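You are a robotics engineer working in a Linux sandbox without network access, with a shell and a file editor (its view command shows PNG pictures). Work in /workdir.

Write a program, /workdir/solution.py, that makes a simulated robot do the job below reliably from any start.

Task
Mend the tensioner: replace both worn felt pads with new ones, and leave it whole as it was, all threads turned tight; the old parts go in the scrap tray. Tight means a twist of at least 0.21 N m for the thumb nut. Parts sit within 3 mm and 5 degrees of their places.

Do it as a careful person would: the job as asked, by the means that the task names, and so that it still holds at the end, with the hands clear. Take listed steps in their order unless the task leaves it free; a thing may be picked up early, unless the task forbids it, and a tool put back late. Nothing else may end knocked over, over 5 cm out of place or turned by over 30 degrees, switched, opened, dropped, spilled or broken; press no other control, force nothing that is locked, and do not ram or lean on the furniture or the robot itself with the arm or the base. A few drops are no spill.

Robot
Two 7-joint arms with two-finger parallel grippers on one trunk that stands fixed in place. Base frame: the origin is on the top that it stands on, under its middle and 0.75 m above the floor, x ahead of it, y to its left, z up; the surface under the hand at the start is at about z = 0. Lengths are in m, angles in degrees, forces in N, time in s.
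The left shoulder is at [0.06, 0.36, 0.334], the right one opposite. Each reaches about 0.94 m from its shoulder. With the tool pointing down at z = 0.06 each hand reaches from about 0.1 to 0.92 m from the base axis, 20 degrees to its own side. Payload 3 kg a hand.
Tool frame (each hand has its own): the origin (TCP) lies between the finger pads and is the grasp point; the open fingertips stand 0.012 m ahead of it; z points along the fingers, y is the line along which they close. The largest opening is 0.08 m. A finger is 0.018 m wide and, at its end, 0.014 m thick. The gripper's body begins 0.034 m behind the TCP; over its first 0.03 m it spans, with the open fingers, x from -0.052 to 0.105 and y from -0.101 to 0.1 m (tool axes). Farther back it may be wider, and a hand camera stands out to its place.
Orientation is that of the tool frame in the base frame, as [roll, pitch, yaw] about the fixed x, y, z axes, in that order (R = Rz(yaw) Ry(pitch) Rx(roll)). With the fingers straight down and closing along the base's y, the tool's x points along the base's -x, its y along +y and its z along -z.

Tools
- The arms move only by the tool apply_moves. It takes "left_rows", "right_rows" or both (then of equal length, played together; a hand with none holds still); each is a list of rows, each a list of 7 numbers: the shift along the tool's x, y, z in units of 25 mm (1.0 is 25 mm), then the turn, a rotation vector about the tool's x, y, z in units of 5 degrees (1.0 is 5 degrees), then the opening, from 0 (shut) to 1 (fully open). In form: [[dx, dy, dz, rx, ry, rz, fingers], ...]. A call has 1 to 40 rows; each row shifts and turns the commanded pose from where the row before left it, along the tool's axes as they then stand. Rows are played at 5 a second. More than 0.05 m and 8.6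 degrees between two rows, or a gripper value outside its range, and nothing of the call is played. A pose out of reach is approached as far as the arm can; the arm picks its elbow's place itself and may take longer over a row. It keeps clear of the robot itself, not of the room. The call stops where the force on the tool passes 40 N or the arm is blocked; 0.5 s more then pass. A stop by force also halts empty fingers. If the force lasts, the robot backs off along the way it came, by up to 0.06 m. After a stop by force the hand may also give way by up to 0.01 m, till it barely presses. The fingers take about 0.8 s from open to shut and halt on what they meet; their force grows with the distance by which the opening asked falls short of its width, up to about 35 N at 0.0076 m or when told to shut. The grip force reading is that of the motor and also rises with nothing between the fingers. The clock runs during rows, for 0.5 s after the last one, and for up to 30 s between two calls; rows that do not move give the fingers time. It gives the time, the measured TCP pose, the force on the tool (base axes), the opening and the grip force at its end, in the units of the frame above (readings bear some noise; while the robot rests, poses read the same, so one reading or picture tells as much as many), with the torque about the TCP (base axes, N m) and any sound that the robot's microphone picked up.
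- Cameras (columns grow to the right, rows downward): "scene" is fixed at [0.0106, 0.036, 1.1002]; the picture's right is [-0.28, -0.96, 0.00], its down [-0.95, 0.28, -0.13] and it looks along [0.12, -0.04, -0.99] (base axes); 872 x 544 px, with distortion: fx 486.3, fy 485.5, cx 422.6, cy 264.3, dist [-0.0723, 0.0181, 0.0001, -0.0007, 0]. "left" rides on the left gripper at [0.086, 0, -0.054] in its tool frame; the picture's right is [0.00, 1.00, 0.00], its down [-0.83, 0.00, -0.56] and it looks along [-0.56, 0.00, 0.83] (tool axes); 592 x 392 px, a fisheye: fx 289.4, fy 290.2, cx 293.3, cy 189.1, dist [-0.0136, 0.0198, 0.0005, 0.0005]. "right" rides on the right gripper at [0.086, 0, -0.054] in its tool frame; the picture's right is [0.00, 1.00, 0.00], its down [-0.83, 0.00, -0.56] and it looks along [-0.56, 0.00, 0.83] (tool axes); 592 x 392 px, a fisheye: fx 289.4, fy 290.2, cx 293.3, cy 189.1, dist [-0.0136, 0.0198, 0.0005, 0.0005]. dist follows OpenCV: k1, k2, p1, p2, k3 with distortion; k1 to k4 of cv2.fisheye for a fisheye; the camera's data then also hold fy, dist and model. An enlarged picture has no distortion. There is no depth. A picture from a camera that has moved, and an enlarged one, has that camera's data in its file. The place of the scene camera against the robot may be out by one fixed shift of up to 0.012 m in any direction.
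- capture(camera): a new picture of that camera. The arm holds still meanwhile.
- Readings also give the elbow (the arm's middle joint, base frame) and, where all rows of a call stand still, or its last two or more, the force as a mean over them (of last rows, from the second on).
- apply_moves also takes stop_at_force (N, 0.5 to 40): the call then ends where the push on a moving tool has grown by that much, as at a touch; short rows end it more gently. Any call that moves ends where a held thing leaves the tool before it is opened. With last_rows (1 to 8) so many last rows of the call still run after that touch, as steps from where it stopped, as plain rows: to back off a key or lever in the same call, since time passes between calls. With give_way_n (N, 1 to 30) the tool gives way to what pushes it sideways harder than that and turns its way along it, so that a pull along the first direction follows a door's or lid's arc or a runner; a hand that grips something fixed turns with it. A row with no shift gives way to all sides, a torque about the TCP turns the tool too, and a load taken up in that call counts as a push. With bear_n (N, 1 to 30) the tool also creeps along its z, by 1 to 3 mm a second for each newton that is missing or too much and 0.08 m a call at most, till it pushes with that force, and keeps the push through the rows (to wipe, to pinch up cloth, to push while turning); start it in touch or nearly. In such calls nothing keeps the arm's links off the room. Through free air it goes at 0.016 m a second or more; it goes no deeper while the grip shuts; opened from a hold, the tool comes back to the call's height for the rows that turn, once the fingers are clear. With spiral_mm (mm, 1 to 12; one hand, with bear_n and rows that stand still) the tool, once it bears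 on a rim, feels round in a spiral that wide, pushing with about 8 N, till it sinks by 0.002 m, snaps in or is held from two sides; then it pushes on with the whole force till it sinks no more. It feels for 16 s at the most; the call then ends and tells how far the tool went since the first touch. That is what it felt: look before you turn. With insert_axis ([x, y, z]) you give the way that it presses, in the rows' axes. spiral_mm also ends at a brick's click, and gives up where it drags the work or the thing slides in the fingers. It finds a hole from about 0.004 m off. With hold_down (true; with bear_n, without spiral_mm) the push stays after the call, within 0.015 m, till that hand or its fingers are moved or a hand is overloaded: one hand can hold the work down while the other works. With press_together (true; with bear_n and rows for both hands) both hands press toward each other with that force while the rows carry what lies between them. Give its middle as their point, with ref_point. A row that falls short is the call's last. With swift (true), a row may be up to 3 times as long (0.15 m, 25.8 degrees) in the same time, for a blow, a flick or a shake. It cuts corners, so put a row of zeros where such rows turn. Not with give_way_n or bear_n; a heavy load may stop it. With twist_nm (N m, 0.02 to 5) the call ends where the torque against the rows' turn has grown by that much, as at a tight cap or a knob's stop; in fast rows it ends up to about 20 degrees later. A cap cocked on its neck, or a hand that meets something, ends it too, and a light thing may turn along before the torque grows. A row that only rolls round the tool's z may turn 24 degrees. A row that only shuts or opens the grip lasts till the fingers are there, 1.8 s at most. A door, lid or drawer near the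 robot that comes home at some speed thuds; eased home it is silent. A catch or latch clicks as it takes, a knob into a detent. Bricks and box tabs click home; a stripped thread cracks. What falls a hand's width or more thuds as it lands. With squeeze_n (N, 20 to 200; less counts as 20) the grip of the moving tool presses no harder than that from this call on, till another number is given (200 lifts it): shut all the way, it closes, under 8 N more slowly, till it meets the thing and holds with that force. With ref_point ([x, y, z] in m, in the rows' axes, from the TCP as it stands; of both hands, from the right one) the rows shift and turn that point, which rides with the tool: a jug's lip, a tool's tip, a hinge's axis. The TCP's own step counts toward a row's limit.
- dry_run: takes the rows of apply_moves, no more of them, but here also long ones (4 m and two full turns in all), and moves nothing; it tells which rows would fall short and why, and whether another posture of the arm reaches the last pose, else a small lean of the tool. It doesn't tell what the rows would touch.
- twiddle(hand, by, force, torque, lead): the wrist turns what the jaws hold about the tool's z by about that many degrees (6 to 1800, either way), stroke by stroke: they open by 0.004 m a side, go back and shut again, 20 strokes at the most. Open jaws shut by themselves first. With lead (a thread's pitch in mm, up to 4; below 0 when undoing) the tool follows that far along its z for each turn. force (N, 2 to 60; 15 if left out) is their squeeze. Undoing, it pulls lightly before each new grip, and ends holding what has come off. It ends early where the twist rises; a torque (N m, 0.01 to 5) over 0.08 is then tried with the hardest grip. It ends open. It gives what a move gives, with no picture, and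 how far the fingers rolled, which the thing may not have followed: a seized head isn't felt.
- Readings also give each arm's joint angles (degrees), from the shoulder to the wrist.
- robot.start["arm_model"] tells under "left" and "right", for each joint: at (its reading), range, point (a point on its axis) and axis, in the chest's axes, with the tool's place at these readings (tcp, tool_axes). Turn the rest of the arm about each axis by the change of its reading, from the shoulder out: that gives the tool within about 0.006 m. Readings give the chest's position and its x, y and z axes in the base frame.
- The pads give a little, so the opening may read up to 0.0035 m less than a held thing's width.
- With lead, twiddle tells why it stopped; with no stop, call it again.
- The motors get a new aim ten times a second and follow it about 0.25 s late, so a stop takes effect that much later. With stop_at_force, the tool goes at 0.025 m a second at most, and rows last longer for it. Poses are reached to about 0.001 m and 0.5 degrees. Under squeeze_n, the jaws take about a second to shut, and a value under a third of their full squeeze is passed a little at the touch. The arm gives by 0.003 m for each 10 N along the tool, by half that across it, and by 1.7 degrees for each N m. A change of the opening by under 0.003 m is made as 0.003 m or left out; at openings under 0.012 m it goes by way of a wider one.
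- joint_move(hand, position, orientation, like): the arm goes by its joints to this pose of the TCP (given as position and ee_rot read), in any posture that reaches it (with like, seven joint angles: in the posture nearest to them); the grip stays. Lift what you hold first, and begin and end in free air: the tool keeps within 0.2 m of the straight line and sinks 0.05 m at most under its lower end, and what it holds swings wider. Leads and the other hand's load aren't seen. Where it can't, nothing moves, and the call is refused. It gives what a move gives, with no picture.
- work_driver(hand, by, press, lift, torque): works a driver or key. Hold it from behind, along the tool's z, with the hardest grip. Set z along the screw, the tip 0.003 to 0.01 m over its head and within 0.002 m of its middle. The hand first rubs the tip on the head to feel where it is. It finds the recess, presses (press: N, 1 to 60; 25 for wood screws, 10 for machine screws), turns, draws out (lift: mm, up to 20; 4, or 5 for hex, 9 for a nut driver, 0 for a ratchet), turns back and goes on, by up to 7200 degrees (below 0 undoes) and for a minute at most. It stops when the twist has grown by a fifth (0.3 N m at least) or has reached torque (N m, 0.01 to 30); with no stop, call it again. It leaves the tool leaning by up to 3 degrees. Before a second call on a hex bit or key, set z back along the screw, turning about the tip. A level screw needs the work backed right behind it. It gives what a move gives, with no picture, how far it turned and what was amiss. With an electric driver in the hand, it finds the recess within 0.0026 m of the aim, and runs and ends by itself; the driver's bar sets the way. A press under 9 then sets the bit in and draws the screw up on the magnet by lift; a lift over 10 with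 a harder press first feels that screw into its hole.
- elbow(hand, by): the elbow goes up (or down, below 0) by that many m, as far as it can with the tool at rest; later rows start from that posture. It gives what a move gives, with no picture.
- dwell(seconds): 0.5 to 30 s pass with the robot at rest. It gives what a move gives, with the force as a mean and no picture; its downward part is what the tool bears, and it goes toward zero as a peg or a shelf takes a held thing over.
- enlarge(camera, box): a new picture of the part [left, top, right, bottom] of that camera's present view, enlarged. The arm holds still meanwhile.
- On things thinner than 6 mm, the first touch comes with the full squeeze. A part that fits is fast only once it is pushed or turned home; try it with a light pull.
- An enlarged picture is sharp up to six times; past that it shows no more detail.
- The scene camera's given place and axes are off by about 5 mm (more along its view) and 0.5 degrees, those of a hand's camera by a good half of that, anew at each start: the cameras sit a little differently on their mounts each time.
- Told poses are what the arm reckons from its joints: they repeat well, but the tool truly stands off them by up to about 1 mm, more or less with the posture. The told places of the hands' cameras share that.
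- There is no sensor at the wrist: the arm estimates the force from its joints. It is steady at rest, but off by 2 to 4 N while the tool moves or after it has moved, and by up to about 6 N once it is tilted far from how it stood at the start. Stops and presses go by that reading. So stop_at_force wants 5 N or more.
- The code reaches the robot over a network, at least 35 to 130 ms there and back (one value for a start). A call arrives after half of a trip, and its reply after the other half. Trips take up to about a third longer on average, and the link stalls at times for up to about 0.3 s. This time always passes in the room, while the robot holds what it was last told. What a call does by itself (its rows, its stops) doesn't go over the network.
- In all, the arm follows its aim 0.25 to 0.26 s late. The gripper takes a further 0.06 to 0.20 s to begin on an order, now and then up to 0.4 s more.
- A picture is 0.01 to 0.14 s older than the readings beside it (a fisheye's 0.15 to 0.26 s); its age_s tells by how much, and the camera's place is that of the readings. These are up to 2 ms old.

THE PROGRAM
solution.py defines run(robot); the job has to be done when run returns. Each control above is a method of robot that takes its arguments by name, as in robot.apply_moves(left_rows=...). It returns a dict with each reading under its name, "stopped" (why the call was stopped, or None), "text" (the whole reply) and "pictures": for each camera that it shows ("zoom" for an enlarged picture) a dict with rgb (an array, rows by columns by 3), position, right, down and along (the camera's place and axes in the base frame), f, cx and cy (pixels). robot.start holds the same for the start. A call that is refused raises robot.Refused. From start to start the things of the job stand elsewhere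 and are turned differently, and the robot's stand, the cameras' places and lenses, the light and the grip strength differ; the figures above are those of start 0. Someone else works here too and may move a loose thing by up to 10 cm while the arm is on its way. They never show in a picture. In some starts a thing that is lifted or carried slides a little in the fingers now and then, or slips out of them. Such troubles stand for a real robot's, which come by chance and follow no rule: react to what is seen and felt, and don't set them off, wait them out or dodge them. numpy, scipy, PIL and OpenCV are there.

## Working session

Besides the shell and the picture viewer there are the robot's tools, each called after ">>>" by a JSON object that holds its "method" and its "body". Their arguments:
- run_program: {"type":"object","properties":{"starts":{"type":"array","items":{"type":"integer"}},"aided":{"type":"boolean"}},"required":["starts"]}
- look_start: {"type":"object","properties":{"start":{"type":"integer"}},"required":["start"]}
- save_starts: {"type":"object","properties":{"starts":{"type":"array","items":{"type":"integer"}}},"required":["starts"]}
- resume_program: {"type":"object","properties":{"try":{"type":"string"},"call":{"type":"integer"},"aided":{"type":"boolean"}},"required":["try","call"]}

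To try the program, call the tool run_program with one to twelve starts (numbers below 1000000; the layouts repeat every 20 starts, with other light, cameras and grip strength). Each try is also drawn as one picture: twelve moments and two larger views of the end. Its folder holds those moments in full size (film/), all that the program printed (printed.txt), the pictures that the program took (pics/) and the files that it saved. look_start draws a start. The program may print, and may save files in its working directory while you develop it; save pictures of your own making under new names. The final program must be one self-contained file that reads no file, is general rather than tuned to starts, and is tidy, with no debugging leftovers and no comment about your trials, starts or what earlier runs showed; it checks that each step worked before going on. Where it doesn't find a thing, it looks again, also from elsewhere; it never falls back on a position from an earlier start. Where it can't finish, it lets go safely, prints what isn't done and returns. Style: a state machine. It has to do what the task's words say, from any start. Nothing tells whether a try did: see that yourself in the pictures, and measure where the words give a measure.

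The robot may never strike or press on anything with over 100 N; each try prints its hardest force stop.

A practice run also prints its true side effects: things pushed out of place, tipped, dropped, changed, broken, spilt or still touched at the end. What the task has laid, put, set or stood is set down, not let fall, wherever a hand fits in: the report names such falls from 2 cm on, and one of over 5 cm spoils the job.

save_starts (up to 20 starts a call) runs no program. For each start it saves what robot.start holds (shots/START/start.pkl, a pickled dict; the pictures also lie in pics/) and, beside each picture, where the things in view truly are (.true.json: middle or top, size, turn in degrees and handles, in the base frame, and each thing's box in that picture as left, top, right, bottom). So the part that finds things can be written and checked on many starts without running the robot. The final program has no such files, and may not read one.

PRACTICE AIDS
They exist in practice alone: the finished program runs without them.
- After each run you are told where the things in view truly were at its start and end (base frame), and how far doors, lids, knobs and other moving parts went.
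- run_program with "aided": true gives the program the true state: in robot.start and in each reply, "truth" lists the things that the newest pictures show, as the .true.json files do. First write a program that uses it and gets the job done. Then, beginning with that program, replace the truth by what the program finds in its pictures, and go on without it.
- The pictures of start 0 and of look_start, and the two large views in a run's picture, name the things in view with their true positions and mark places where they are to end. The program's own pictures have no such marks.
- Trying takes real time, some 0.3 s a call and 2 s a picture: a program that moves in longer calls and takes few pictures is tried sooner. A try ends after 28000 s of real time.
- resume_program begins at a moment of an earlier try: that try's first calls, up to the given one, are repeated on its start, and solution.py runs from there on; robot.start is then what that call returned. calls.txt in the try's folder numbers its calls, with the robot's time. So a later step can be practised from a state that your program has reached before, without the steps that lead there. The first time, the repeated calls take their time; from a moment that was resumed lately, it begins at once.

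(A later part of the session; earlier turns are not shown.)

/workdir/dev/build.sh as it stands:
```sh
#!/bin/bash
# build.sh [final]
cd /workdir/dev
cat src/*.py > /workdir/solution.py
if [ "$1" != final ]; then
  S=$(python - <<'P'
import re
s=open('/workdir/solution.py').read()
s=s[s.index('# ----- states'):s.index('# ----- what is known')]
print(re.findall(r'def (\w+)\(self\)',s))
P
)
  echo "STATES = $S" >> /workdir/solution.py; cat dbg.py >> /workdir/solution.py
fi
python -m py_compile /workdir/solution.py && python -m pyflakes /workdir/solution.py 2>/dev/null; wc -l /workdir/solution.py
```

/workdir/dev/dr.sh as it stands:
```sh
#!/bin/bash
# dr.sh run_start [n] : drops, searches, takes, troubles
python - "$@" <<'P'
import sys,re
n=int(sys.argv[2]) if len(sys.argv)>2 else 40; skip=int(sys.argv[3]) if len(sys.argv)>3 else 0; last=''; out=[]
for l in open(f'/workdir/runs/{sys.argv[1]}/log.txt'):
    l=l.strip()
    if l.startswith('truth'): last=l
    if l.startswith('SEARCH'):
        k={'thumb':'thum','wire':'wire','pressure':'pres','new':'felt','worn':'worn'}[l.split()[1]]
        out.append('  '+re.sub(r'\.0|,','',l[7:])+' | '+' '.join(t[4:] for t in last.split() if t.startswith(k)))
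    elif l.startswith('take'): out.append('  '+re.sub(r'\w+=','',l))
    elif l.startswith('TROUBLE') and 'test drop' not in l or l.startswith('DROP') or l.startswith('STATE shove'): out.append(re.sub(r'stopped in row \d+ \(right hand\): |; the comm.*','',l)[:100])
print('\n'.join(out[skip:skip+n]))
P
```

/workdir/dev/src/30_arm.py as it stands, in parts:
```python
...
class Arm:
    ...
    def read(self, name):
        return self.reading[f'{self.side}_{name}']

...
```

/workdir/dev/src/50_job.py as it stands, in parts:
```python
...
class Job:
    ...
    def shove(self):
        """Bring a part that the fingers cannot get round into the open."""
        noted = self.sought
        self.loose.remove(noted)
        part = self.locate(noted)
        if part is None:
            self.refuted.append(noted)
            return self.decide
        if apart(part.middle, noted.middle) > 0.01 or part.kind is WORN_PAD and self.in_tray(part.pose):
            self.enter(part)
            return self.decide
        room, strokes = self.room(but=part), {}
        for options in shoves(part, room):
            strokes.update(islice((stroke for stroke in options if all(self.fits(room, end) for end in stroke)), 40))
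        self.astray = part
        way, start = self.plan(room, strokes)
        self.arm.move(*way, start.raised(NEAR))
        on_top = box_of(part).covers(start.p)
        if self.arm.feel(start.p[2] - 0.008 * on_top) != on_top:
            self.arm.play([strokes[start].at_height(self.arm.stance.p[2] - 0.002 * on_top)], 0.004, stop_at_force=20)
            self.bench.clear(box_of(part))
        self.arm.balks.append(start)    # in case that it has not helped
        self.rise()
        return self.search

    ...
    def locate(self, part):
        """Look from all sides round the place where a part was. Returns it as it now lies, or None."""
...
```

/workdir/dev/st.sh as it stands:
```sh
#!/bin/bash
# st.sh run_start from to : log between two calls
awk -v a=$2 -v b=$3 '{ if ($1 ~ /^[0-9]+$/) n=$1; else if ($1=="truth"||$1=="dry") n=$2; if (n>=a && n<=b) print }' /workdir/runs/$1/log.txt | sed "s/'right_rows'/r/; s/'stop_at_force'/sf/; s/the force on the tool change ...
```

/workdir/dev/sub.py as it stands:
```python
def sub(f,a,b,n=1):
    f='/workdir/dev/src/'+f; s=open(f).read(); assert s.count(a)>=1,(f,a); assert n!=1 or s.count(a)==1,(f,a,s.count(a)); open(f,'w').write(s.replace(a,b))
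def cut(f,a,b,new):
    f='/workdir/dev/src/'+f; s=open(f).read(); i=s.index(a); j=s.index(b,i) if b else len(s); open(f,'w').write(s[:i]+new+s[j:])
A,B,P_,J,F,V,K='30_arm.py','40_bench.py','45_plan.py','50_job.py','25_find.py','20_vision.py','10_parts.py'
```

```bash
cd /workdir/dev; ./dr.sh 036_start440; echo; ./dr.sh 036_start460; grep STATE ../runs/036_start460/log.txt | cut -c1-40 | awk '{printf "%s:%s ",$2,$4}'
```

```text
  take new pad tilt 0 Grasp(0, 0, 0, 0, 0, 0.016)
STATE shove call 51 t60 held None ['worn', 'worn', 'pressure', 'wire'] ['to undo', 'to undo'] [13, 1
  new pad [55 59 63 67 76] sure 0.69 [60 225 7] tilt 2 bearing 19 | [59,227,5]/-160.0/0 [285,256,5]/-180.0/0
  new pad [109 113 117 121 130] sure 0.68 [60 226 7] tilt 3 bearing 19 | [60,226,5]/-160.0/0 [285,256,5]/-180.0/0
STATE shove call 136 t129 held None ['worn', 'worn', 'pressure', 'wire'] ['to undo', 'to undo'] [13,
  new pad [145 149 153 157 161] sure 0.70 [60 225 7] tilt 1 bearing -161 | [60,226,5]/-160.0/0 [285,256,5]/-180.0/0
  new pad [186 190 194 198 207] sure 0.67 [64 222 6] tilt 3 bearing 20 | [64,223,5]/-160.0/0 [285,256,5]/-180.0/0
  take new pad tilt 0 Grasp(0.012, 45, -19, 180, 0, 0.016)

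  take new pad tilt 0 Grasp(0, 0, 0, 0, 0, 0.016)
STATE shove call 46 t58 held None ['worn', 'worn', 'pressure', 'wire'] ['to undo', 'to undo'] [13, 1
  new pad [55 59 63 67 76] sure 0.76 [59 227 5] tilt 179 bearing -160 | [59,227,5]/-160.0/0 [164,120,5]/-180.0/0
  new pad [117 121 125 129 138] sure 0.74 [62 226 6] tilt 2 bearing -160 | [62,226,5]/-160.0/0 [164,120,5]/-180.0/0
STATE shove call 146 t125 held None ['worn', 'worn', 'pressure', 'wire'] ['to undo', 'to undo'] [13,
  new pad [155 159 163 167 176] sure 0.77 [62 226 6] tilt 178 bearing 20 | [62,226,5]/-160.0/0 [164,120,5]/-180.0/0
  new pad [219 223 227 231 240] sure 0.76 [64 224 5] tilt 178 bearing 20 | [64,224,5]/-160.0/0 [164,120,5]/-180.0/0
STATE shove call 252 t191 held None ['worn', 'worn', 'pressure', 'wire'] ['to undo', 'to undo'] [13,
  new pad [261 265 269 273 277] sure 0.76 [64 224 6] tilt 2 bearing -160 | [64,224,5]/-160.0/0 [164,120,5]/-180.0/0
  new pad [310 314 318 322 331] sure 0.77 [69 220 5] tilt 178 bearing -160 | [70,220,5]/-160.0/0 [164,120,5]/-180.0/0
  take new pad tilt 0 Grasp(0, 45, -19, 0, 0, 0.016)
TROUBLE fetch 353 the arm fell short
  new pad [361 365 369 373 377] sure 0.76 [69 220 5] tilt 1 bearing -160 | [70,220,5]/-160.0/0 [164,120,5]/-180.0/0
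  take new pad tilt 0 Grasp(0.012, 45, -19, 0, 0, 0.016)
make_room:0 survey:3 measure:9 fetch:21 set_aside:36 fetch:46 shove:46 search:111 fetch:138 shove:146 search:215 fetch:240 shove:252 search:306 fetch:331 recover:353 search:357 fetch:377 set_aside:401 
```

```bash
cd /workdir/dev; ./st.sh 036_start440 95 108 "dry\|truth\|see" 190; echo; ./st.sh 036_start440 172 184 "dry\|truth\|see" 190; echo;  ./st.sh 036_start440 207 235 "dry\|truth" 190
```

```text
   100 t96.0 {r: 37} [35.5,216.7,59.3] [-179.8,19.8,-72.6] F [1.4,1.3,-0.8] Mz -0.02 op 0.0 32.8  
   101 t99.5 {r: 15,sf: 6.0} [35.6,216.5,23.6] [-179.8,19.8,-72.6] F [1.0,-0.1,2.4] Mz -0.09 op 0.0 32.7 : TOUCH
   102 t100.5 {r: 3,sf: 6.0} [35.5,216.0,23.9] [-179.8,19.8,-72.6] F [-0.3,0.3,2.1] Mz -0.17 op 0.0 33.2  TOUCH
   103 t104.7 {r: 18,sf: 20} [85.5,166.8,22.7] [-179.7,19.8,-72.6] F [-0.8,1.8,-1.2] Mz -0.06 op 0.0 32.3  
   104 t106.3 {r: 5,sf: 15} [86.1,166.1,46.5] [-179.7,19.8,-72.6] F [-0.6,2.1,-0.7] Mz -0.2 op 0.0 32.5  
   105 t107.8 {r: 5} [85.2,166.4,119.9] [-179.7,19.8,-72.6] F [-0.7,2.5,-2.6] Mz -0.17 op 0.0 33.1  
   107 t114.1 {r: 28} [42.8,161.0,150.4] [-179.7,0.2,-164.9] F [1.0,0.4,-3.6] Mz -0.07 op 0.0798 0.1  
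   108 t114.9 {r: 1} [43.3,160.8,150.2] [-179.8,0.0,-164.9] F [0.6,0.1,-2.9] Mz -0.06 op 0.0798 0.1  

   177 t167.7 {r: 32} [36.5,217.5,58.6] [179.9,20.0,-57.7] F [0.0,2.2,-1.0] Mz -0.13 op 0.0 33.6  
   178 t171.2 {r: 15,sf: 6.0} [37.4,217.2,23.8] [-180.0,20.0,-57.7] F [-0.4,0.9,0.7] Mz -0.07 op 0.0 33.8 : TOUCH
   179 t172.3 {r: 3,sf: 6.0} [37.5,217.0,23.6] [-180.0,20.0,-57.7] F [-0.2,0.5,1.8] Mz -0.12 op 0.0 34.2  TOUCH
   180 t176.4 {r: 18,sf: 20} [86.3,167.6,21.9] [-180.0,20.0,-57.7] F [-0.3,1.6,-0.8] Mz -0.16 op 0.0 33.7  
   181 t178.0 {r: 5,sf: 15} [85.9,167.2,47.2] [-180.0,20.0,-57.7] F [-1.7,1.1,-2.6] Mz -0.28 op 0.0 34.1  
   182 t179.6 {r: 5} [85.9,166.8,120.5] [-180.0,20.0,-57.7] F [0.3,1.0,-3.0] Mz -0.15 op 0.0 34.0  
   184 t186.0 {r: 29} [44.1,162.1,149.6] [-180.0,0.3,-165.0] F [-1.2,2.1,-1.6] Mz -0.14 op 0.0798 0.0  

  SEARCH new pad [186,190,194,198,207] sure 0.67 [64.0,222.0,6.0] tilt 3 bearing 20
  see 186 new pad (64.8 222.6 10.0|0.0 0.0 19.6) sup 1.00 r1.35 b0.95 g204 groove1.00
   215 t217.4 {r: 40} [78.2,181.2,120.1] [-179.7,19.1,-114.9] F [-0.7,1.7,-1.1] Mz -0.14 op 0.0738 0.1  
   216 t218.1 {r: 1} [43.9,197.8,119.8] [-179.8,19.1,-114.9] F [0.8,1.7,-0.9] Mz -0.03 op 0.0738 0.1  
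   217 t218.9 {r: 1} [43.9,197.8,119.7] [-179.9,19.1,-114.8] F [0.9,1.5,-1.4] Mz -0.05 op 0.0738 0.1  
  see 218 new pad (64.4 222.0 10.0|0.0 0.0 19.6) sup 1.00 r1.35 b0.95 g214 groove1.05
   219 t220.0 {r: 2} [53.7,219.2,52.2] [-179.8,18.9,-115.3] F [-0.9,0.6,-3.0] Mz -0.06 op 0.0738 0.1  
   220 t220.7 {r: 1} [54.1,219.0,51.9] [-179.8,19.0,-115.3] F [-1.4,0.9,-3.7] Mz -0.06 op 0.0738 0.1  
  see 221 new pad (64.4 222.2 10.0|-0.0 -0.0 19.6) sup 1.00 r1.38 b0.93 g162 groove0.98
   222 t221.6 {r: 1} [54.1,219.0,51.8] [-179.8,19.0,-115.3] F [-1.4,0.9,-3.8] Mz -0.06 op 0.0738 0.0  
  take new pad tilt 0 Grasp(along=0.012,skew=45,pitch=-19,flip=180,depth=0,play=0.016)
   223 t222.4 {r: 1} [54.1,219.0,51.8] [-179.8,19.0,-115.3] F [-1.4,1.0,-3.7] Mz -0.06 op 0.0738 0.0  
   224 t223.1 {r: 1} [53.2,218.8,51.8] [-179.8,19.0,-115.3] F [-2.0,0.5,-3.4] Mz -0.06 op 0.0738 0.0  
   225 t226.1 {r: 12,sf: 8} [53.7,219.3,16.7] [-179.8,19.0,-115.3] F [0.4,2.0,-2.6] Mz 0.08 op 0.0738 0.0  
   226 t227.3 {r: 1} [53.9,218.4,16.3] [-179.8,18.9,-115.5] F [-1.9,-1.6,-1.5] Mz -0.15 op 0.0292 1.8  
   227 t228.2 {r: 1} [54.2,218.1,16.2] [-179.7,18.8,-115.8] F [-0.2,-3.1,-1.7] Mz -0.24 op 0.026 6.8  
   228 t229.0 {r: 1} [54.2,218.2,16.2] [-179.7,18.8,-115.8] F [-0.2,-3.0,-1.8] Mz -0.23 op 0.026 8.0  
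   229 t230.4 {r: 1} [54.4,217.9,16.2] [-179.7,18.8,-116.0] F [-2.0,1.4,-1.7] Mz -0.09 op 0.0322 0.2  
   230 t231.5 {r: 1} [55.1,216.4,15.9] [-179.4,18.6,-116.0] F [1.3,-4.5,-0.7] Mz -0.3 op 0.0253 6.4  
   231 t232.3 {r: 1} [55.1,216.4,15.9] [-179.4,18.6,-116.0] F [1.2,-4.3,-0.8] Mz -0.3 op 0.0253 7.2  
   232 t233.7 {r: 1} [55.5,216.1,15.9] [-179.4,18.6,-116.1] F [0.3,0.6,-1.6] Mz -0.06 op 0.0304 0.2  
   233 t235.3 {r: 1} [55.1,215.8,15.6] [-179.3,18.4,-116.1] F [0.9,-1.0,-1.3] Mz -0.23 op 0.0267 3.8  
   234 t236.1 {r: 1} [55.1,215.8,15.6] [-179.3,18.5,-116.0] F [1.0,-0.9,-1.3] Mz -0.24 op 0.0267 4.6  
   235 t237.7 {r: 5,sf: 15} [54.1,219.2,36.7] [-179.5,19.1,-115.7] F [0.7,0.0,-3.1] Mz -0.37 op 0.0269 5.7  
```

```bash
cd /workdir/dev; cat juggle.py jg.sh; cat src/27_locate.py
```

```text
# test mode: drop parts on purpose near the tensioner and let the program recover them
PATIENCE, MOST_STEPS = 10, 80
_decide = Job.decide
_DROPS = dict(DROPS)
def decide(self):
    if not hasattr(self, 'rng'): self.rng = np.random.default_rng(int(abs(self.robot.start['right_position'][0]) * 1e4) + SEED)
    todo = [k for k in (NUT, GUARD, PLATE, WORN_PAD, NEW_PAD) if _DROPS.get(k.name)]
    if self.held in todo and self.holds_squarely() and not getattr(self, 'falling', False):
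        _DROPS[self.held.name] -= 1; kind = self.held
        far = self.rng.uniform(0.004, 0.062); side = self.rng.choice([-1, 1]) * 0.032 * (kind is NUT) + self.rng.normal(0, 0.008)
        p = self.site.at_height(TRAVEL).p + [-far, side, 0]
        self.rise(); self.go(Stance(p, -90 + self.rng.normal(0, 8), opening=self.arm.stance.opening))
        _log('DROP', kind.name, _P.n, 'far %.0f side %.0f' % (far * 1000, side * 1000)); self.falling = True
        op = self.arm.stance.opening; self.arm.fingers(kind.width + 0.02); self.arm.fingers(op)
        raise Trouble('test drop')
    if self.held is None and self.astray is None and all(p.lies_on_mat for p in self.loose):
        self.falling = False
        if not todo and STOP: return None
        for part in self.loose:
            if part.kind in todo and part.kind is not NEW_PAD or part.kind is NEW_PAD and todo == [NEW_PAD]:
                self.force_kind = part.kind; return self.fetch
    self.force_kind = None
    return _decide(self)
decide.__name__ = 'decide'
Job.decide = decide
_wanted = Job.wanted.fget
Job.wanted = property(lambda self: getattr(self, 'force_kind', None) or _wanted(self))
#!/bin/bash
# jg.sh "{'thumb nut':6}" seed stop
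/workdir/dev/build.sh; echo "DROPS, SEED, STOP = $1, ${2:-0}, ${3:-True}" >> /workdir/solution.py; cat /workdir/dev/juggle.py >> /workdir/solution.py
# ---------------------------------------------------------------------------------------------
# Seeing a part that has fallen, however it lies
# ---------------------------------------------------------------------------------------------

def wire_frame(kind):
    """Points and tangents along all of a part's edges, and the normals of the two faces at each."""
    edges = []
    if kind is NUT:
        circles = [(0, -0.0004, 0.015, 1, 20), (0, 0.0004 + NUT.boss - NUT.height, 0.015, -1, 20), (0, 0, 0.0042, 1, 8),
                   (0, -NUT.height, 0.008, -1, 12), (0, -NUT.height, 0.0046, -1, 8)]
    else:
        circles = [(x, z, HOLE_RADIUS, face, 6)
                   for x in (-STUD_OFFSET, STUD_OFFSET) for z, face in ((0, 1), (-kind.height, -1))]
        half, axes = np.array([kind.length, kind.width, kind.height]) / 2, np.eye(3)
        for (axis, count), one, other in product(((0, 9), (1, 4), (2, 1)), (-1, 1), (-1, 1)):
            one, other = one * axes[axis - 1], other * axes[axis - 2]
            faces = [(one + other) * UP] * 2 if kind is PLATE else [one, other]     # its sides mirror the mat
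            edges += [((along * axes[axis] + one + other - UP) * half, axes[axis], *faces)
                      for along in np.linspace(-1, 1, 2 * count + 1)[1::2]]
    for x, z, radius, face, count in circles:
        edges += [(point, tangent, face * UP, np.cross(tangent, UP) if radius > 0.01 else face * UP)
                  for point, tangent in zip(*arc(x, z, radius, 0, 360, count))]
    return np.float32(edges).transpose(1, 0, 2)


def flesh(kind):
    """Points spread through a part's body."""
    if kind is NUT:
        return np.vstack([arc(0, z, 0.011, 0, 360, 6)[0] for z in (-0.002, -0.009)])
    half = np.array([kind.length / 2 - 0.004, kind.width / 2 - 0.004, 0.0])
    return lattice(np.linspace(-1, 1, 6), (-1, 1), [0]) * half + kind.middle


def edge_maps(view):
    """For each of eight directions, how clear an edge runs that way through each pixel."""
    red, green, blue = np.log(view.rgb + 12).transpose(2, 0, 1)
    shades = np.stack([green, 1.5 * (red - green), blue - green], -1)
    du, dv = (cv2.Sobel(shades, -1, *order) / 8 for order in ((1, 0), (0, 1)))
    doubled = ((du + 1j * dv) ** 2).sum(-1)
    size, across = np.sqrt(np.abs(doubled)), np.angle(doubled) / 2
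    v, u = np.indices(size.shape, np.float32)
    beside = [cv2.remap(size, u + side * np.cos(across), v + side * np.sin(across), cv2.INTER_LINEAR)
              for side in (-1, 1)]
    worth = (size >= np.maximum(*beside)) * size ** 2 / (size ** 2 + 0.03 ** 2)
    return np.stack([worth * np.sin(across - k * np.pi / 8) ** 8 for k in range(8)], -1).astype(np.float32)


class Search:
    """Finds the pose of a part near a spot from several pictures, by breeding ever better guesses."""
    CELL, RADIUS, TOP = 0.003, 0.15, 0.12

    def __init__(self, views, kind, spot, room):
        self.views, self.kind, self.room, self.random = views, kind, room, np.random.default_rng(0)
        self.edges = [edge_maps(view) for view in views]
        xs, ys = (np.arange(middle - self.RADIUS, middle + self.RADIUS, self.CELL) for middle in spot[:2])
        self.cells = lattice(xs, ys, np.arange(self.CELL / 2, self.TOP, self.CELL)).reshape(len(xs), len(ys), -1, 3)
        votes = np.zeros(self.cells.shape[:3])
        for view in views:
            red, blue, told = plan_view(view, self.cells)
            votes += told * (1.0 * has_colour(kind.colour, red, blue) - 1.5 * has_colour('mat', red, blue))
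        votes[room.is_solid(self.cells)] = 0
        self.filled = np.pad(np.clip(votes / max(2, len(views) - 1), 0, 1), 1)

    def colour_score(self, places, turns):
        points = flesh(self.kind) @ turns.transpose(0, 2, 1) + places[:, None]
        if self.kind is PLATE:      # only its upper face has its colour
            points += turns[:, None, :, 2] * np.sign(turns[:, None, 2:, 2]) * PLATE.height / 2
        index = np.rint((points - self.cells[0, 0, 0]) / self.CELL).astype(int) + 1
        return self.filled[tuple(np.clip(index, 0, np.array(self.filled.shape) - 1).transpose(2, 0, 1))].mean(1)

    def footing_score(self, places, turns, slack):
        """Less than 1 for guesses that float, and much less for those that sink into what is under them."""
        gaps = self.room.gaps_under(skin(self.kind) @ turns.transpose(0, 2, 1) + places[:, None]).min(1)
        return np.exp(-(np.minimum(0, gaps + slack) / 0.003) ** 2) * np.where(gaps > 0.001 + slack, 0.85, 1)

    def edge_score(self, places, turns, maps):
        """How well the edges that show of each guess lie on those of the better pictures."""
        points, tangents, one, other = wire_frame(self.kind)[:, None] @ np.float32(turns).transpose(0, 2, 1)
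        points, scores = points + np.float32(places)[:, None], []
        for view, edges in zip(self.views, maps):
            sight = np.float32(view.camera.p) - points
            sight /= np.linalg.norm(sight, axis=-1, keepdims=True)
            seen = np.maximum((sight * one).sum(-1), (sight * other).sum(-1)) > 0.15
            pixels = view.project(points)
            along = view.project(points + 0.001 * tangents) - pixels
            way = np.rint(np.arctan2(along[..., 1], along[..., 0]) * 8 / np.pi).astype(int) % 8
            inside = view.shows(pixels)
            u, v = (np.rint(pixels).astype(int) * inside[..., None]).transpose(2, 0, 1)
            scores.append((edges[v, u, way] * inside * seen).sum(1) / (seen.sum(1) + 1))
        return np.sort(scores, axis=0)[-3:].mean(0)

    def first_guesses(self, count):
        """Poses round the cells that have the part's colour: level, upside down, or anyhow."""
        weights = self.filled[1:-1, 1:-1, 1:-1].ravel() ** 4 + 1e-12
        middles = self.cells.reshape(-1, 3)[self.random.choice(len(weights), count, p=weights / weights.sum())]
        angles = self.random.uniform(-180, 180, (count, 3))
        angles[:, :2] *= [1, 0.3] * self.random.choice([0, 0.2, 1], (count, 1))
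        angles[:, 0] += self.random.choice([0, 180], count)
        turns = turn('xyz', angles)
        return middles + self.random.normal(0, self.CELL / 2, (count, 3)) - turns @ self.kind.middle, turns

    def run(self):
        """The best pose, and how sure it is. Guesses that lie face up, on edge and face down breed apart."""
        places, turns = self.first_guesses(300_000)
        best = np.argsort(-self.colour_score(places, turns) + self.random.uniform(0, 0.2, len(places)))[:15_000]
        places, turns, middle = places[best], turns[best], self.kind.middle
        for blur, parents in ((4, 200), (3, 100), (2.5, 50), (2, 30), (1.5, 15), (1.2, 8), (1, 4), (1, 2)):
            maps = [np.minimum(1, cv2.GaussianBlur(edges, (0, 0), blur) * 2.5 * blur) for edges in self.edges]
            scores = self.edge_score(places, turns, maps) * (0.5 + 0.5 * self.colour_score(places, turns))
            scores *= self.footing_score(places, turns, 0.0008 * blur)
            order = np.argsort(-scores)
            pose, sureness = Frame(places[order[0]], turns[order[0]]), float(scores[order[0]])
            faces = np.digitize(turns[order, 2, 2], (-0.7, 0.7))
            order = np.resize(np.concatenate([order[faces == face][:parents] for face in range(3)]), 3600)
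            noise = self.random.normal(0, 1, (len(order), 6)) * self.random.uniform(0, 0.0007 * blur, (len(order), 1))
            noise[:3 * parents] = 0
            middles = places[order] + turns[order] @ middle + noise[:, :3]
            swing = 2 * noise[:, 3:] / [self.kind.width, self.kind.length, self.kind.length]
            turns = turns[order] @ Rotation.from_rotvec(swing).as_matrix()
            places = middles - turns @ middle
        return pose, sureness


def at_rest(kind, pose):
    """The part in a pose that was found, made level and laid on the mat if it nearly is."""
    part = Part(kind, pose)
    if kind is not NUT and part.tilt > 90:      # bars are alike on both faces
        part = Part(kind, pose @ Frame(2 * kind.middle, turn('x', 180)))
    slope = wrap(0, part.tilt, 180)
    if abs(part.tilt - slope) > (12 if kind is NUT else 3.5):
        return part
    part = Part.lying(kind, part.middle, -90 if kind is NUT else part.bearing, slope)
    return Part(kind, part.pose.at_height(kind.height)) if abs(part.pose.p[2] - kind.height) < 0.003 else part
```

```bash
cd /workdir/dev/src; python - <<'P'
exec(open('../sub.py').read())
sub(J,"        part = self.locate(noted)\n","        part = noted if noted.located else self.locate(noted)\n")
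P
cd ..; sed -i 's/^PATIENCE, MOST_STEPS = 10, 80/PATIENCE, MOST_STEPS = (10, 80) if STOP else (20, 160)/' juggle.py; ./jg.sh "{'wire guard':1,'pressure plate':1,'worn pad':1,'new pad':1}" 5 False
```

```text
1979 /workdir/solution.py
```

>>> {"method": "run_program", "body": {"starts": [501,502,503,504,505,508], "aided": true}}

```text
start 501: the program ran to its end; ended at 1271 s after 816 calls; force stops 1, the hardest at 40 N; side effects: none; picture: runs/037_start501/film.png
truly, at the start (base frame, m): felt pad middle [0.374, 0.242, 0.005], turned 108.0 degrees; felt pad middle [0.207, 0.12, 0.005], turned -106.0 degrees; pressure plate middle [0.287, -0.02, 0.052], turned -90.0 degrees; wire guard middle [0.287, -0.02, 0.06], turned -90.0 degrees; thumb nut middle [0.287, 0.012, 0.072], turned -90.0 degrees; thumb nut middle [0.287, -0.052, 0.072], turned -90.0 degrees; worn felt pad middle [0.287, -0.02, 0.033], turned -90.0 degrees; worn felt pad middle [0.287, -0.02, 0.043], turned -90.0 degrees; scrap tray top [0.307, -0.31, 0.004], turned -90.0 degrees; leaflet middle [0.566, 0.032, 0.133], turned -87.0 degrees; stock carton middle [0.647, -0.54, 0.05], turned -87.0 degrees
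truly, at the end (base frame, m): felt pad middle [0.287, -0.02, 0.043], turned 90.0 degrees; felt pad middle [0.287, -0.02, 0.033], turned 90.0 degrees; pressure plate middle [0.287, -0.02, 0.052], turned -90.0 degrees; wire guard middle [0.288, -0.02, 0.06], turned -90.0 degrees; thumb nut middle [0.287, -0.052, 0.072], turned -111.0 degrees; thumb nut middle [0.287, 0.012, 0.072], turned -111.0 degrees; worn felt pad middle [0.33, -0.309, 0.017], turned 90.0 degrees; worn felt pad middle [0.306, -0.286, 0.009], turned -180.0 degrees; scrap tray top [0.307, -0.31, 0.004], turned -90.0 degrees; scrap tray middle [0.307, -0.31, 0.014], turned -90.0 degrees; leaflet middle [0.566, 0.032, 0.133], turned -87.0 degrees
A thumb nut is tight, at 0.57 N m.
A thumb nut is tight, at 0.59 N m.
The tensioner is mended.

start 502: the program ran to its end; ended at 1256 s after 917 calls; force stops 2, the hardest at 40 N; side effects: none; picture: runs/037_start502/film.png
truly, at the start (base frame, m): felt pad middle [0.188, 0.248, 0.005], turned -31.0 degrees; felt pad middle [0.382, 0.24, 0.005], turned 130.0 degrees; pressure plate middle [0.287, 0.08, 0.052], turned -90.0 degrees; wire guard middle [0.287, 0.08, 0.06], turned -90.0 degrees; thumb nut middle [0.287, 0.112, 0.072], turned -90.0 degrees; thumb nut middle [0.287, 0.048, 0.072], turned -90.0 degrees; worn felt pad middle [0.287, 0.08, 0.033], turned -90.0 degrees; worn felt pad middle [0.287, 0.08, 0.043], turned -90.0 degrees; scrap tray top [0.307, -0.21, 0.004], turned -90.0 degrees; leaflet middle [0.54, 0.002, 0.133], turned -88.0 degrees; stock carton middle [0.647, -0.44, 0.05], turned -87.0 degrees
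truly, at the end (base frame, m): felt pad middle [0.287, 0.079, 0.033], turned -90.0 degrees; felt pad middle [0.287, 0.079, 0.043], turned -90.0 degrees; pressure plate middle [0.287, 0.08, 0.052], turned -90.0 degrees; wire guard middle [0.224, 0.062, 0.004], turned -91.0 degrees; thumb nut middle [0.187, 0.091, 0.008], turned 76.0 degrees; thumb nut middle [0.223, -0.045, 0.008], turned 121.0 degrees; worn felt pad middle [0.317, -0.229, 0.009], turned 180.0 degrees; worn felt pad middle [0.306, -0.187, 0.009], turned 180.0 degrees; scrap tray top [0.307, -0.21, 0.004], turned -90.0 degrees; leaflet middle [0.54, 0.002, 0.133], turned -88.0 degrees; scrap tray middle [0.307, -0.21, 0.014], turned -90.0 degrees
Not finished. On the studs: new pad, new pad, pressure plate; thumb nuts: off and off; worn pads in the tray: 2 of 2.

start 503: the program ran to its end; ended at 657 s after 477 calls; force stops 0; side effects: none; picture: runs/037_start503/film.png
truly, at the start (base frame, m): felt pad middle [0.119, 0.167, 0.005], turned -85.0 degrees; felt pad middle [0.403, 0.154, 0.005], turned -73.0 degrees; pressure plate middle [0.287, -0.02, 0.052], turned -90.0 degrees; wire guard middle [0.287, -0.02, 0.06], turned -90.0 degrees; thumb nut middle [0.287, 0.012, 0.072], turned -90.0 degrees; thumb nut middle [0.287, -0.052, 0.072], turned -90.0 degrees; worn felt pad middle [0.287, -0.02, 0.033], turned -90.0 degrees; worn felt pad middle [0.287, -0.02, 0.043], turned -90.0 degrees; scrap tray top [0.307, -0.31, 0.004], turned -90.0 degrees; leaflet middle [0.589, -0.108, 0.133], turned -80.0 degrees; stock carton middle [0.647, -0.54, 0.05], turned -87.0 degrees; scrap tray middle [0.307, -0.31, 0.014], turned -90.0 degrees
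truly, at the end (base frame, m): 
Not finished. On the studs: worn pad; thumb nuts: off and off; worn pads in the tray: 0 of 2.

start 504: the program ran to its end; ended at 1466 s after 991 calls; force stops 6, the hardest at 40 N; side effects: none; picture: runs/037_start504/film.png
truly, at the start (base frame, m): felt pad middle [0.093, 0.159, 0.005], turned -30.0 degrees; felt pad middle [0.304, 0.292, 0.005], turned -30.0 degrees; pressure plate middle [0.237, 0.13, 0.052], turned -90.0 degrees; wire guard middle [0.237, 0.13, 0.06], turned -90.0 degrees; thumb nut middle [0.237, 0.162, 0.072], turned -90.0 degrees; thumb nut middle [0.237, 0.098, 0.072], turned -90.0 degrees; worn felt pad middle [0.237, 0.13, 0.033], turned -90.0 degrees; worn felt pad middle [0.237, 0.13, 0.043], turned -90.0 degrees; scrap tray top [0.257, -0.16, 0.004], turned -90.0 degrees; leaflet middle [0.533, 0.029, 0.133], turned -84.0 degrees
truly, at the end (base frame, m): felt pad middle [0.237, 0.131, 0.033], turned 90.0 degrees; felt pad middle [0.237, 0.13, 0.043], turned -90.0 degrees; pressure plate middle [0.237, 0.131, 0.052], turned -90.0 degrees; wire guard middle [0.237, 0.13, 0.06], turned -90.0 degrees; thumb nut middle [0.237, 0.098, 0.072], turned -154.0 degrees; thumb nut middle [0.237, 0.162, 0.072], turned -114.0 degrees; worn felt pad middle [0.256, -0.186, 0.009], turned 180.0 degrees; worn felt pad middle [0.258, -0.136, 0.009], turned 0.0 degrees; scrap tray top [0.257, -0.16, 0.004], turned -90.0 degrees; scrap tray middle [0.257, -0.16, 0.014], turned -90.0 degrees; leaflet middle [0.533, 0.029, 0.133], turned -84.0 degrees; stock carton middle [0.597, -0.39, 0.05], turned -87.0 degrees
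A thumb nut is tight, at 0.60 N m.
A thumb nut is tight, at 0.62 N m.
The tensioner is mended.

start 505: the program ran to its end; ended at 1622 s after 1097 calls; force stops 0; side effects: none; picture: runs/037_start505/film.png
truly, at the start (base frame, m): felt pad middle [0.12, 0.102, 0.005], turned 104.0 degrees; felt pad middle [0.292, 0.202, 0.005], turned 26.0 degrees; wire guard middle [0.287, 0.03, 0.06], turned -90.0 degrees; thumb nut middle [0.287, 0.062, 0.072], turned -90.0 degrees; thumb nut middle [0.287, -0.002, 0.072], turned -90.0 degrees; worn felt pad middle [0.287, 0.03, 0.033], turned -90.0 degrees; worn felt pad middle [0.287, 0.03, 0.043], turned -90.0 degrees; scrap tray top [0.307, -0.26, 0.004], turned -90.0 degrees; leaflet middle [0.537, -0.1, 0.133], turned -103.0 degrees; stock carton middle [0.647, -0.49, 0.05], turned -87.0 degrees; scrap tray middle [0.307, -0.26, 0.014], turned -90.0 degrees
truly, at the end (base frame, m): felt pad middle [0.287, 0.03, 0.043], turned 90.0 degrees; felt pad middle [0.287, 0.031, 0.033], turned -90.0 degrees; wire guard middle [0.287, 0.029, 0.06], turned -90.0 degrees; thumb nut middle [0.175, 0.029, 0.008], turned 67.0 degrees; thumb nut middle [0.136, -0.052, 0.008], turned 128.0 degrees; worn felt pad middle [0.305, -0.281, 0.009], turned 180.0 degrees; worn felt pad middle [0.292, -0.238, 0.009], turned -180.0 degrees; scrap tray top [0.307, -0.26, 0.004], turned -90.0 degrees; leaflet middle [0.537, -0.1, 0.133], turned -103.0 degrees; scrap tray middle [0.307, -0.26, 0.014], turned -90.0 degrees
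Not finished. On the studs: new pad, new pad, pressure plate, wire guard; thumb nuts: off and off; worn pads in the tray: 2 of 2.

start 508: the program ran to its end; ended at 1751 s after 1164 calls; force stops 0; side effects: none; picture: runs/037_start508/film.png
truly, at the start (base frame, m): felt pad middle [0.361, 0.269, 0.005], turned 64.0 degrees; felt pad middle [0.152, 0.062, 0.005], turned -168.0 degrees; pressure plate middle [0.287, 0.08, 0.052], turned -90.0 degrees; wire guard middle [0.287, 0.08, 0.06], turned -90.0 degrees; thumb nut middle [0.287, 0.112, 0.072], turned -90.0 degrees; thumb nut middle [0.287, 0.048, 0.072], turned -90.0 degrees; worn felt pad middle [0.287, 0.08, 0.033], turned -90.0 degrees; worn felt pad middle [0.287, 0.08, 0.043], turned -90.0 degrees; scrap tray top [0.307, -0.21, 0.004], turned -90.0 degrees; leaflet middle [0.612, 0.175, 0.133], turned -85.0 degrees; scrap tray middle [0.307, -0.21, 0.014], turned -90.0 degrees
truly, at the end (base frame, m): felt pad middle [0.434, -0.148, 0.005], turned 91.0 degrees; felt pad middle [0.308, -0.186, 0.009], turned -179.0 degrees; pressure plate middle [0.121, 0.122, 0.018], turned -160.0 degrees; wire guard middle [0.225, 0.012, 0.004], turned -89.0 degrees; thumb nut middle [0.269, -0.079, 0.008], turned 165.0 degrees; thumb nut middle [0.36, -0.049, 0.008], turned 167.0 degrees; worn felt pad middle [0.21, 0.24, 0.005], turned -90.0 degrees; worn felt pad middle [0.273, 0.236, 0.005], turned -132.0 degrees; scrap tray top [0.307, -0.21, 0.004], turned -90.0 degrees
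Not finished. On the studs: nothing; thumb nuts: off and off; worn pads in the tray: 1 of 2.
```

```bash
cd /workdir/dev; for s in 502 503; do echo == $s; ./dr.sh 037_start$s 45 | cut -c1-150; done
```

```text
== 502
TROUBLE make_room 3 the force on the tool passed its limit at 40 N (the readings are from after the 
  take wire guard tilt 0 Grasp(0.0, 0.0, 0.0, 0.0, 0.0, 0.016)
DROP wire guard 127 far 35 side 4
  wire guard [137 141 145 149 153] sure 0.67 [221 61 13] tilt 156 bearing 87 | [222,61,13]/-93.0/24
  take wire guard tilt 24 Grasp(-0.035, -15, 10, 0, -0.004, 0.016)
TROUBLE fetch 162 the arm fell short
  wire guard [170 174 178 182 186] sure 0.67 [222 61 13] tilt 22 bearing -93 | [222,61,13]/-93.0/24
  take wire guard tilt 22 Grasp(0.035, 0, -19, 0, -0.004, 0.016)
TROUBLE fetch 192 the fingers did not shut on the wire guard
  wire guard [200 204 208 212 216] sure 0.62 [224 62 4] tilt 179 bearing 89 | [224,62,4]/-91.0/0
  take pressure plate tilt 0 Grasp(0.0, 0.0, 0.0, 0.0, 0.0, 0.016)
DROP pressure plate 229 far 55 side 12
  pressure plate [239 243 247 251 255] sure 0.68 [230 86 14] tilt 6 bearing -98 | [230,87,14]/-98.0/6
STATE shove call 255 t420 held None ['worn', 'worn'] ['off', 'off'] [-1, -1] loose [('pressure plate
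  pressure plate [265 269 273 277 281] sure 0.70 [236 158 12] tilt 13 bearing 84 | [236,158,12]/-95.0/15
  take pressure plate tilt 13 Grasp(-0.035, 0, 0, 180, 0.005, 0.016)
  take worn pad tilt 0 Grasp(0.0, 0.0, 0.0, 0.0, 0.0, 0.016)
DROP worn pad 314 far 23 side 4
  worn pad [324 328 332 336 340] sure 0.70 [231 87 15] tilt 174 bearing -96 | [287,80,33]/-90.0/0 [231,87,15]/-96.0/173
STATE shove call 340 t539 held None ['worn'] ['off', 'off'] [-1, -1] loose [('worn pad', [230.0, 87.
  worn pad [350 354 358 362 366] sure 0.69 [233 159 5] tilt 179 bearing 87 | [287,80,33]/-90.0/0 [233,159,5]/-93.0/180
  take new pad tilt 0 Grasp(0, 0, 0, 0, 0, 0.016)
DROP new pad 387 far 6 side -7
  new pad [397 401 405 409 413] sure 0.70 [217 73 14] tilt 3 bearing 89 | [218,73,14]/-91.0/1 [382,240,5]/130.0/0
  take new pad tilt 0 Grasp(0.012, 45, -10, 180, -0.002, 0.016)
TROUBLE fetch 418 the fingers met something over the new pad
  new pad [426 430 434 438 442] sure 0.74 [217 73 14] tilt 3 bearing -91 | [218,73,14]/-91.0/1 [382,240,5]/130.0/0
  take new pad tilt 0 Grasp(0.024, -15, -25, 0, -0.002, 0.016)
  take worn pad tilt 0 Grasp(-0.012, 0, 0, 180, 0, 0.016)
  take worn pad tilt 0 Grasp(0.0, 0.0, 0.0, 0.0, 0.0, 0.016)
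  take new pad tilt 0 Grasp(0, 0, 0, 0, 0, 0.016)
  take new pad tilt 0 Grasp(0, 15, 10, 180, 0, 0.016)
  take new pad tilt 0 Grasp(0, 0, 0, 0, 0, 0.016)
  pressure plate [608 612 616 620 624] sure 0.74 [132 71 5] tilt 1 bearing -90 | [132,71,4]/-90.0/0
  take pressure plate tilt 0 Grasp(-0.012, 0, 0, 0, 0, 0.016)
  take pressure plate tilt 0 Grasp(0, 0, 0, 0, 0, 0.016)
STATE shove call 675 t977 held None ['new', 'new', 'pressure'] ['off', 'off'] [-1, -1] loose [('wire
TROUBLE shove 675 there is no room for the hand
  wire guard [683 687 691 695 699] sure 0.62 [224 62 5] tilt 179 bearing 89 | [224,62,4]/-91.0/0
STATE shove call 699 t998 held None ['new', 'new', 'pressure'] ['off', 'off'] [-1, -1] loose [('wire
TROUBLE shove 699 there is no room for the hand
  wire guard [707 711 715 719 723] sure 0.62 [224 62 5] tilt 179 bearing -91 | [224,62,4]/-91.0/0
STATE shove call 723 t1025 held None ['new', 'new', 'pressure'] ['off', 'off'] [-1, -1] loose [('wir
TROUBLE shove 723 there is no room for the hand
  wire guard [731 735 739 743 747] sure 0.62 [224 63 5] tilt 179 bearing 89 | [224,62,4]/-91.0/0
== 503
  take wire guard tilt 0 Grasp(0.0, 0.0, 0.0, 0.0, 0.0, 0.016)
DROP wire guard 124 far 24 side 7
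  wire guard [134 138 142 146 150] sure 0.73 [171 7 17] tilt 166 bearing 46 | [171,6,16]/-134.0/166
  wire guard [154 158 162 166 170] sure 0.74 [171 7 17] tilt 167 bearing -133 | [171,6,16]/-134.0/166
  take wire guard tilt 13 Grasp(0, 0, -10, 0, 0.005, 0.016)
  take pressure plate tilt 0 Grasp(0.0, 0.0, 0.0, 0.0, 0.0, 0.016)
DROP pressure plate 201 far 46 side -4
  pressure plate [211 215 219 223 227] sure 0.54 [178 -27 13] tilt 32 bearing 37 | [287,-20,52]/-90.0/0
  take pressure plate tilt 32 Grasp(-0.035, 0, 0, 0, 0.005, 0.016)
TROUBLE fetch 232 the fingers did not shut on the pressure plate
  pressure plate [240 244 248 252 256] sure 0.30 [269 -16 66] tilt 107 bearing -83 | [287,-20,52]/-90.0/0
  pressure plate [260 264 268 272 276] sure 0.25 [292 -16 53] tilt 164 bearing 91 | [287,-20,52]/-90.0/0
TROUBLE search 276 the pressure plate is not near where it was
  take worn pad tilt 0 Grasp(0.0, 0.0, 0.0, 0.0, 0.0, 0.016)
DROP worn pad 296 far 36 side 6
  worn pad [306 310 314 318 322] sure 0.71 [250 -14 17] tilt 1 bearing 93 | [287,-20,33]/-90.0/0 [287,-20,43]/-90.0/0
STATE shove call 322 t499 held None ['worn'] ['off', 'off'] [-1, -1] loose [('worn pad', [250.0, -14
  worn pad [338 342 346 350 354] sure 0.73 [247 58 16] tilt 167 bearing -87 | [287,-20,33]/-90.0/0 [287,-20,43]/-90.0/0
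  take worn pad tilt 13 Grasp(0, 0, 10, 0, 0.002, 0.016)
TROUBLE discard 389 the arm fell short
TROUBLE recover 394 the arm fell short
TROUBLE recover 399 the arm fell short
TROUBLE recover 404 the arm fell short
TROUBLE recover 409 the arm fell short
TROUBLE recover 414 the arm fell short
TROUBLE recover 419 the arm fell short
TROUBLE recover 424 the arm fell short
TROUBLE recover 429 the arm fell short
TROUBLE recover 434 the arm fell short
TROUBLE recover 439 the arm fell short
TROUBLE recover 444 the arm fell short
TROUBLE recover 449 the arm fell short
TROUBLE recover 454 the arm fell short
TROUBLE recover 459 the arm fell short
TROUBLE recover 464 the arm fell short
```

```bash
cd /workdir/dev; ./st.sh 037_start502 1 4 "zzz" 260; echo; ./st.sh 037_start503 196 212 "see" 200; ./st.sh 037_start503 380 396 "see" 200
```

```text
   1 t2.6 {} [695.3,-72.1,286.7] [180.0,0.0,180.0] F [0.0,0.0,0.0] Mz 0.01 op 0.0799 0.0  
   2 t5.3 {} [695.2,-72.0,286.7] [180.0,0.0,180.0] F [0.1,-0.1,-0.1] Mz 0.01 op 0.0799 0.1  
   3 t6.7 {r: 13} [694.1,-72.9,380.4] [180.0,-0.2,-180.0] F [0.0,0.5,0.7] Mz 0.05 op 0.0799 0.0  the force on the tool passed its limit at 40 N (the reading 
TROUBLE make_room 3 stopped in row 5 (right hand): the force on the tool passed its limit at 40 N (the readings are from after the stop); the commanded pose is now the measured one
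STATE recover call 3 t7 held None ['worn','worn','pressure','wire'] ['to undo','to undo'] [13,13] loose [] dry 0 cpu0
   4 t7.4 {r: 1} [694.1,-72.9,379.7] [180.0,-0.2,-180.0] F [-0.8,0.5,1.4] Mz 0.05 op 0.0799 0.1  
STATE survey call 4 t7 held None ['worn','worn','pressure','wire'] ['to undo','to undo'] [13,13] loose [] dry 0 cpu0

   196 t359.9 {r: 12,sf: 15} [286.1,-19.6,105.5] [-179.9,0.2,-89.7] F [-0.1,0.1,-3.4] Mz 0.04 op 0.0355 41.2  
   197 t360.6 {r: 1} [286.0,-19.4,119.6] [-179.9,0.3,-89.6] F [-1.4,0.6,-3.7] Mz 0.03 op 0.0355 41.2  
   198 t361.4 {r: 1,sf: 15} [286.1,-19.6,119.4] [-179.9,0.2,-89.7] F [-1.3,0.6,-3.6] Mz 0.05 op 0.0355 41.2  
   199 t362.2 {r: 1} [286.1,-19.7,119.4] [-179.9,0.2,-89.7] F [-1.2,0.5,-3.7] Mz 0.05 op 0.0355 40.9  
   201 t363.3 {r: 2} [240.9,-24.0,119.9] [-179.9,0.1,-95.5] F [-0.8,0.6,-1.3] Mz 0.01 op 0.0355 41.1  
DROP pressure plate 201 far 46 side -4
   202 t364.4 {r: 1} [240.6,-23.9,120.0] [180.0,0.1,-95.5] F [-0.7,1.3,0.0] Mz 0.03 op 0.0556 0.0  
   203 t365.8 {r: 1} [240.6,-24.0,120.0] [180.0,0.1,-95.5] F [-0.7,1.4,-0.1] Mz 0.02 op 0.0 20.5  
STATE recover call 203 t366 held pressure plate ['worn','worn'] ['off','off'] [-1,-1] loose [('wire guard',[271.0,151.0]),('thumb nut',[191.0,29.0]),('thumb nut',[191.0,-45.0]),('new pad',[402.0,155.0
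   204 t366.6 {r: 1} [240.6,-24.0,120.0] [180.0,0.1,-95.5] F [-0.8,1.3,0.1] Mz 0.02 op 0.0 20.5  
   205 t367.8 {r: 1} [240.6,-24.0,119.9] [180.0,0.1,-95.5] F [-0.7,1.3,-0.1] Mz 0.03 op 0.0457 0.1  
   206 t368.6 {r: 1,sf: 15} [240.6,-24.0,119.9] [180.0,0.1,-95.5] F [-0.6,1.3,-0.1] Mz 0.03 op 0.0457 0.1  
   207 t369.3 {r: 1} [240.6,-24.0,119.9] [180.0,0.1,-95.5] F [-0.8,1.2,0.0] Mz 0.02 op 0.0457 0.1  
STATE decide call 207 t369 held None ['worn','worn'] ['off','off'] [-1,-1] loose [('wire guard',[271.0,151.0]),('thumb nut',[191.0,29.0]),('thumb nut',[191.0,-45.0]),('new pad',[402.0,155.0]),('new pa
STATE search call 207 t369 held None ['worn','worn'] ['off','off'] [-1,-1] loose [('wire guard',[271.0,151.0]),('thumb nut',[191.0,29.0]),('thumb nut',[191.0,-45.0]),('new pad',[402.0,155.0]),('new pa
   209 t373.1 {r: 16} [211.5,-17.1,149.4] [179.8,0.2,166.9] F [-0.9,0.1,-1.1] Mz 0.07 op 0.0798 0.0  
   210 t373.9 {r: 1} [211.4,-17.0,149.5] [179.8,0.2,167.0] F [-1.0,0.0,-1.0] Mz 0.06 op 0.0798 0.0  
   dry 380 (row 11: joint 3,7 at its end (1 is at the shoulder); short by 0.02 m and 0.0 degrees; an
   382 t565.2 {r: 14} [312.4,-278.8,119.6] [172.1,3.1,-0.3] F [-0.1,1.2,-0.7] Mz 0.11 op 0.0204 40.9  
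   383 t566.0 {r: 1} [312.5,-278.4,119.7] [172.1,3.1,-0.4] F [-0.1,0.5,-0.7] Mz 0.12 op 0.0204 41.0  
   385 t567.7 {r: 4} [309.3,-285.8,62.5] [172.0,3.4,-0.1] F [-1.3,0.3,0.1] Mz 0.08 op 0.0204 40.8  
   386 t570.6 {r: 12,sf: 6.0} [309.2,-285.7,62.5] [172.0,3.4,-0.1] F [-1.6,-0.2,0.1] Mz 0.08 op 0.0204 41.2  
   387 t574.0 {r: 14,sf: 6.0} [309.2,-285.7,62.5] [172.0,3.4,-0.1] F [-1.5,0.0,0.2] Mz 0.08 op 0.0204 41.3  
   388 t577.3 {r: 14,sf: 6.0} [309.2,-285.7,62.5] [172.0,3.4,-0.1] F [-1.5,-0.1,0.1] Mz 0.08 op 0.0204 40.5  
   389 t580.7 {r: 14,sf: 6.0} [309.2,-285.7,62.5] [172.0,3.4,-0.1] F [-1.6,0.0,0.0] Mz 0.07 op 0.0204 40.8  
TROUBLE discard 389 the arm fell short
STATE recover call 389 t581 held worn pad ['worn'] ['off','off'] [-1,-1] loose [('wire guard',[271.0,151.0]),('thumb nut',[191.0,29.0]),('thumb nut',[191.0,-45.0]),('new pad',[402.0,155.0]),('new pad'
   390 t581.5 {r: 1} [309.2,-285.7,62.5] [172.0,3.4,-0.1] F [-1.4,0.0,0.0] Mz 0.07 op 0.0204 40.7  
   391 t582.2 {r: 5,sf: 15} [309.2,-285.7,62.5] [172.0,3.4,-0.1] F [-1.6,-0.1,0.3] Mz 0.07 op 0.0204 41.9  
   392 t583.0 {r: 5,sf: 15} [309.3,-285.7,62.5] [172.0,3.4,-0.1] F [-1.6,0.0,0.1] Mz 0.08 op 0.0204 41.2  
   393 t584.1 {r: 6,sf: 15} [309.3,-285.7,62.5] [172.0,3.4,-0.1] F [-1.5,0.0,0.2] Mz 0.07 op 0.0204 40.8  
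   394 t585.3 {r: 6,sf: 15} [309.3,-285.7,62.5] [172.0,3.4,-0.1] F [-1.5,0.1,0.1] Mz 0.07 op 0.0204 41.0  
TROUBLE recover 394 the arm fell short
STATE recover call 394 t585 held worn pad ['worn'] ['off','off'] [-1,-1] loose [('wire guard',[271.0,151.0]),('thumb nut',[191.0,29.0]),('thumb nut',[191.0,-45.0]),('new pad',[402.0,155.0]),('new pad'
   395 t586.1 {r: 1} [309.2,-285.7,62.5] [172.0,3.4,-0.1] F [-1.4,0.0,0.1] Mz 0.07 op 0.0204 40.7  
   396 t586.8 {r: 5,sf: 15} [309.2,-285.7,62.5] [172.0,3.4,-0.1] F [-1.4,0.1,0.1] Mz 0.07 op 0.0204 41.0  
```

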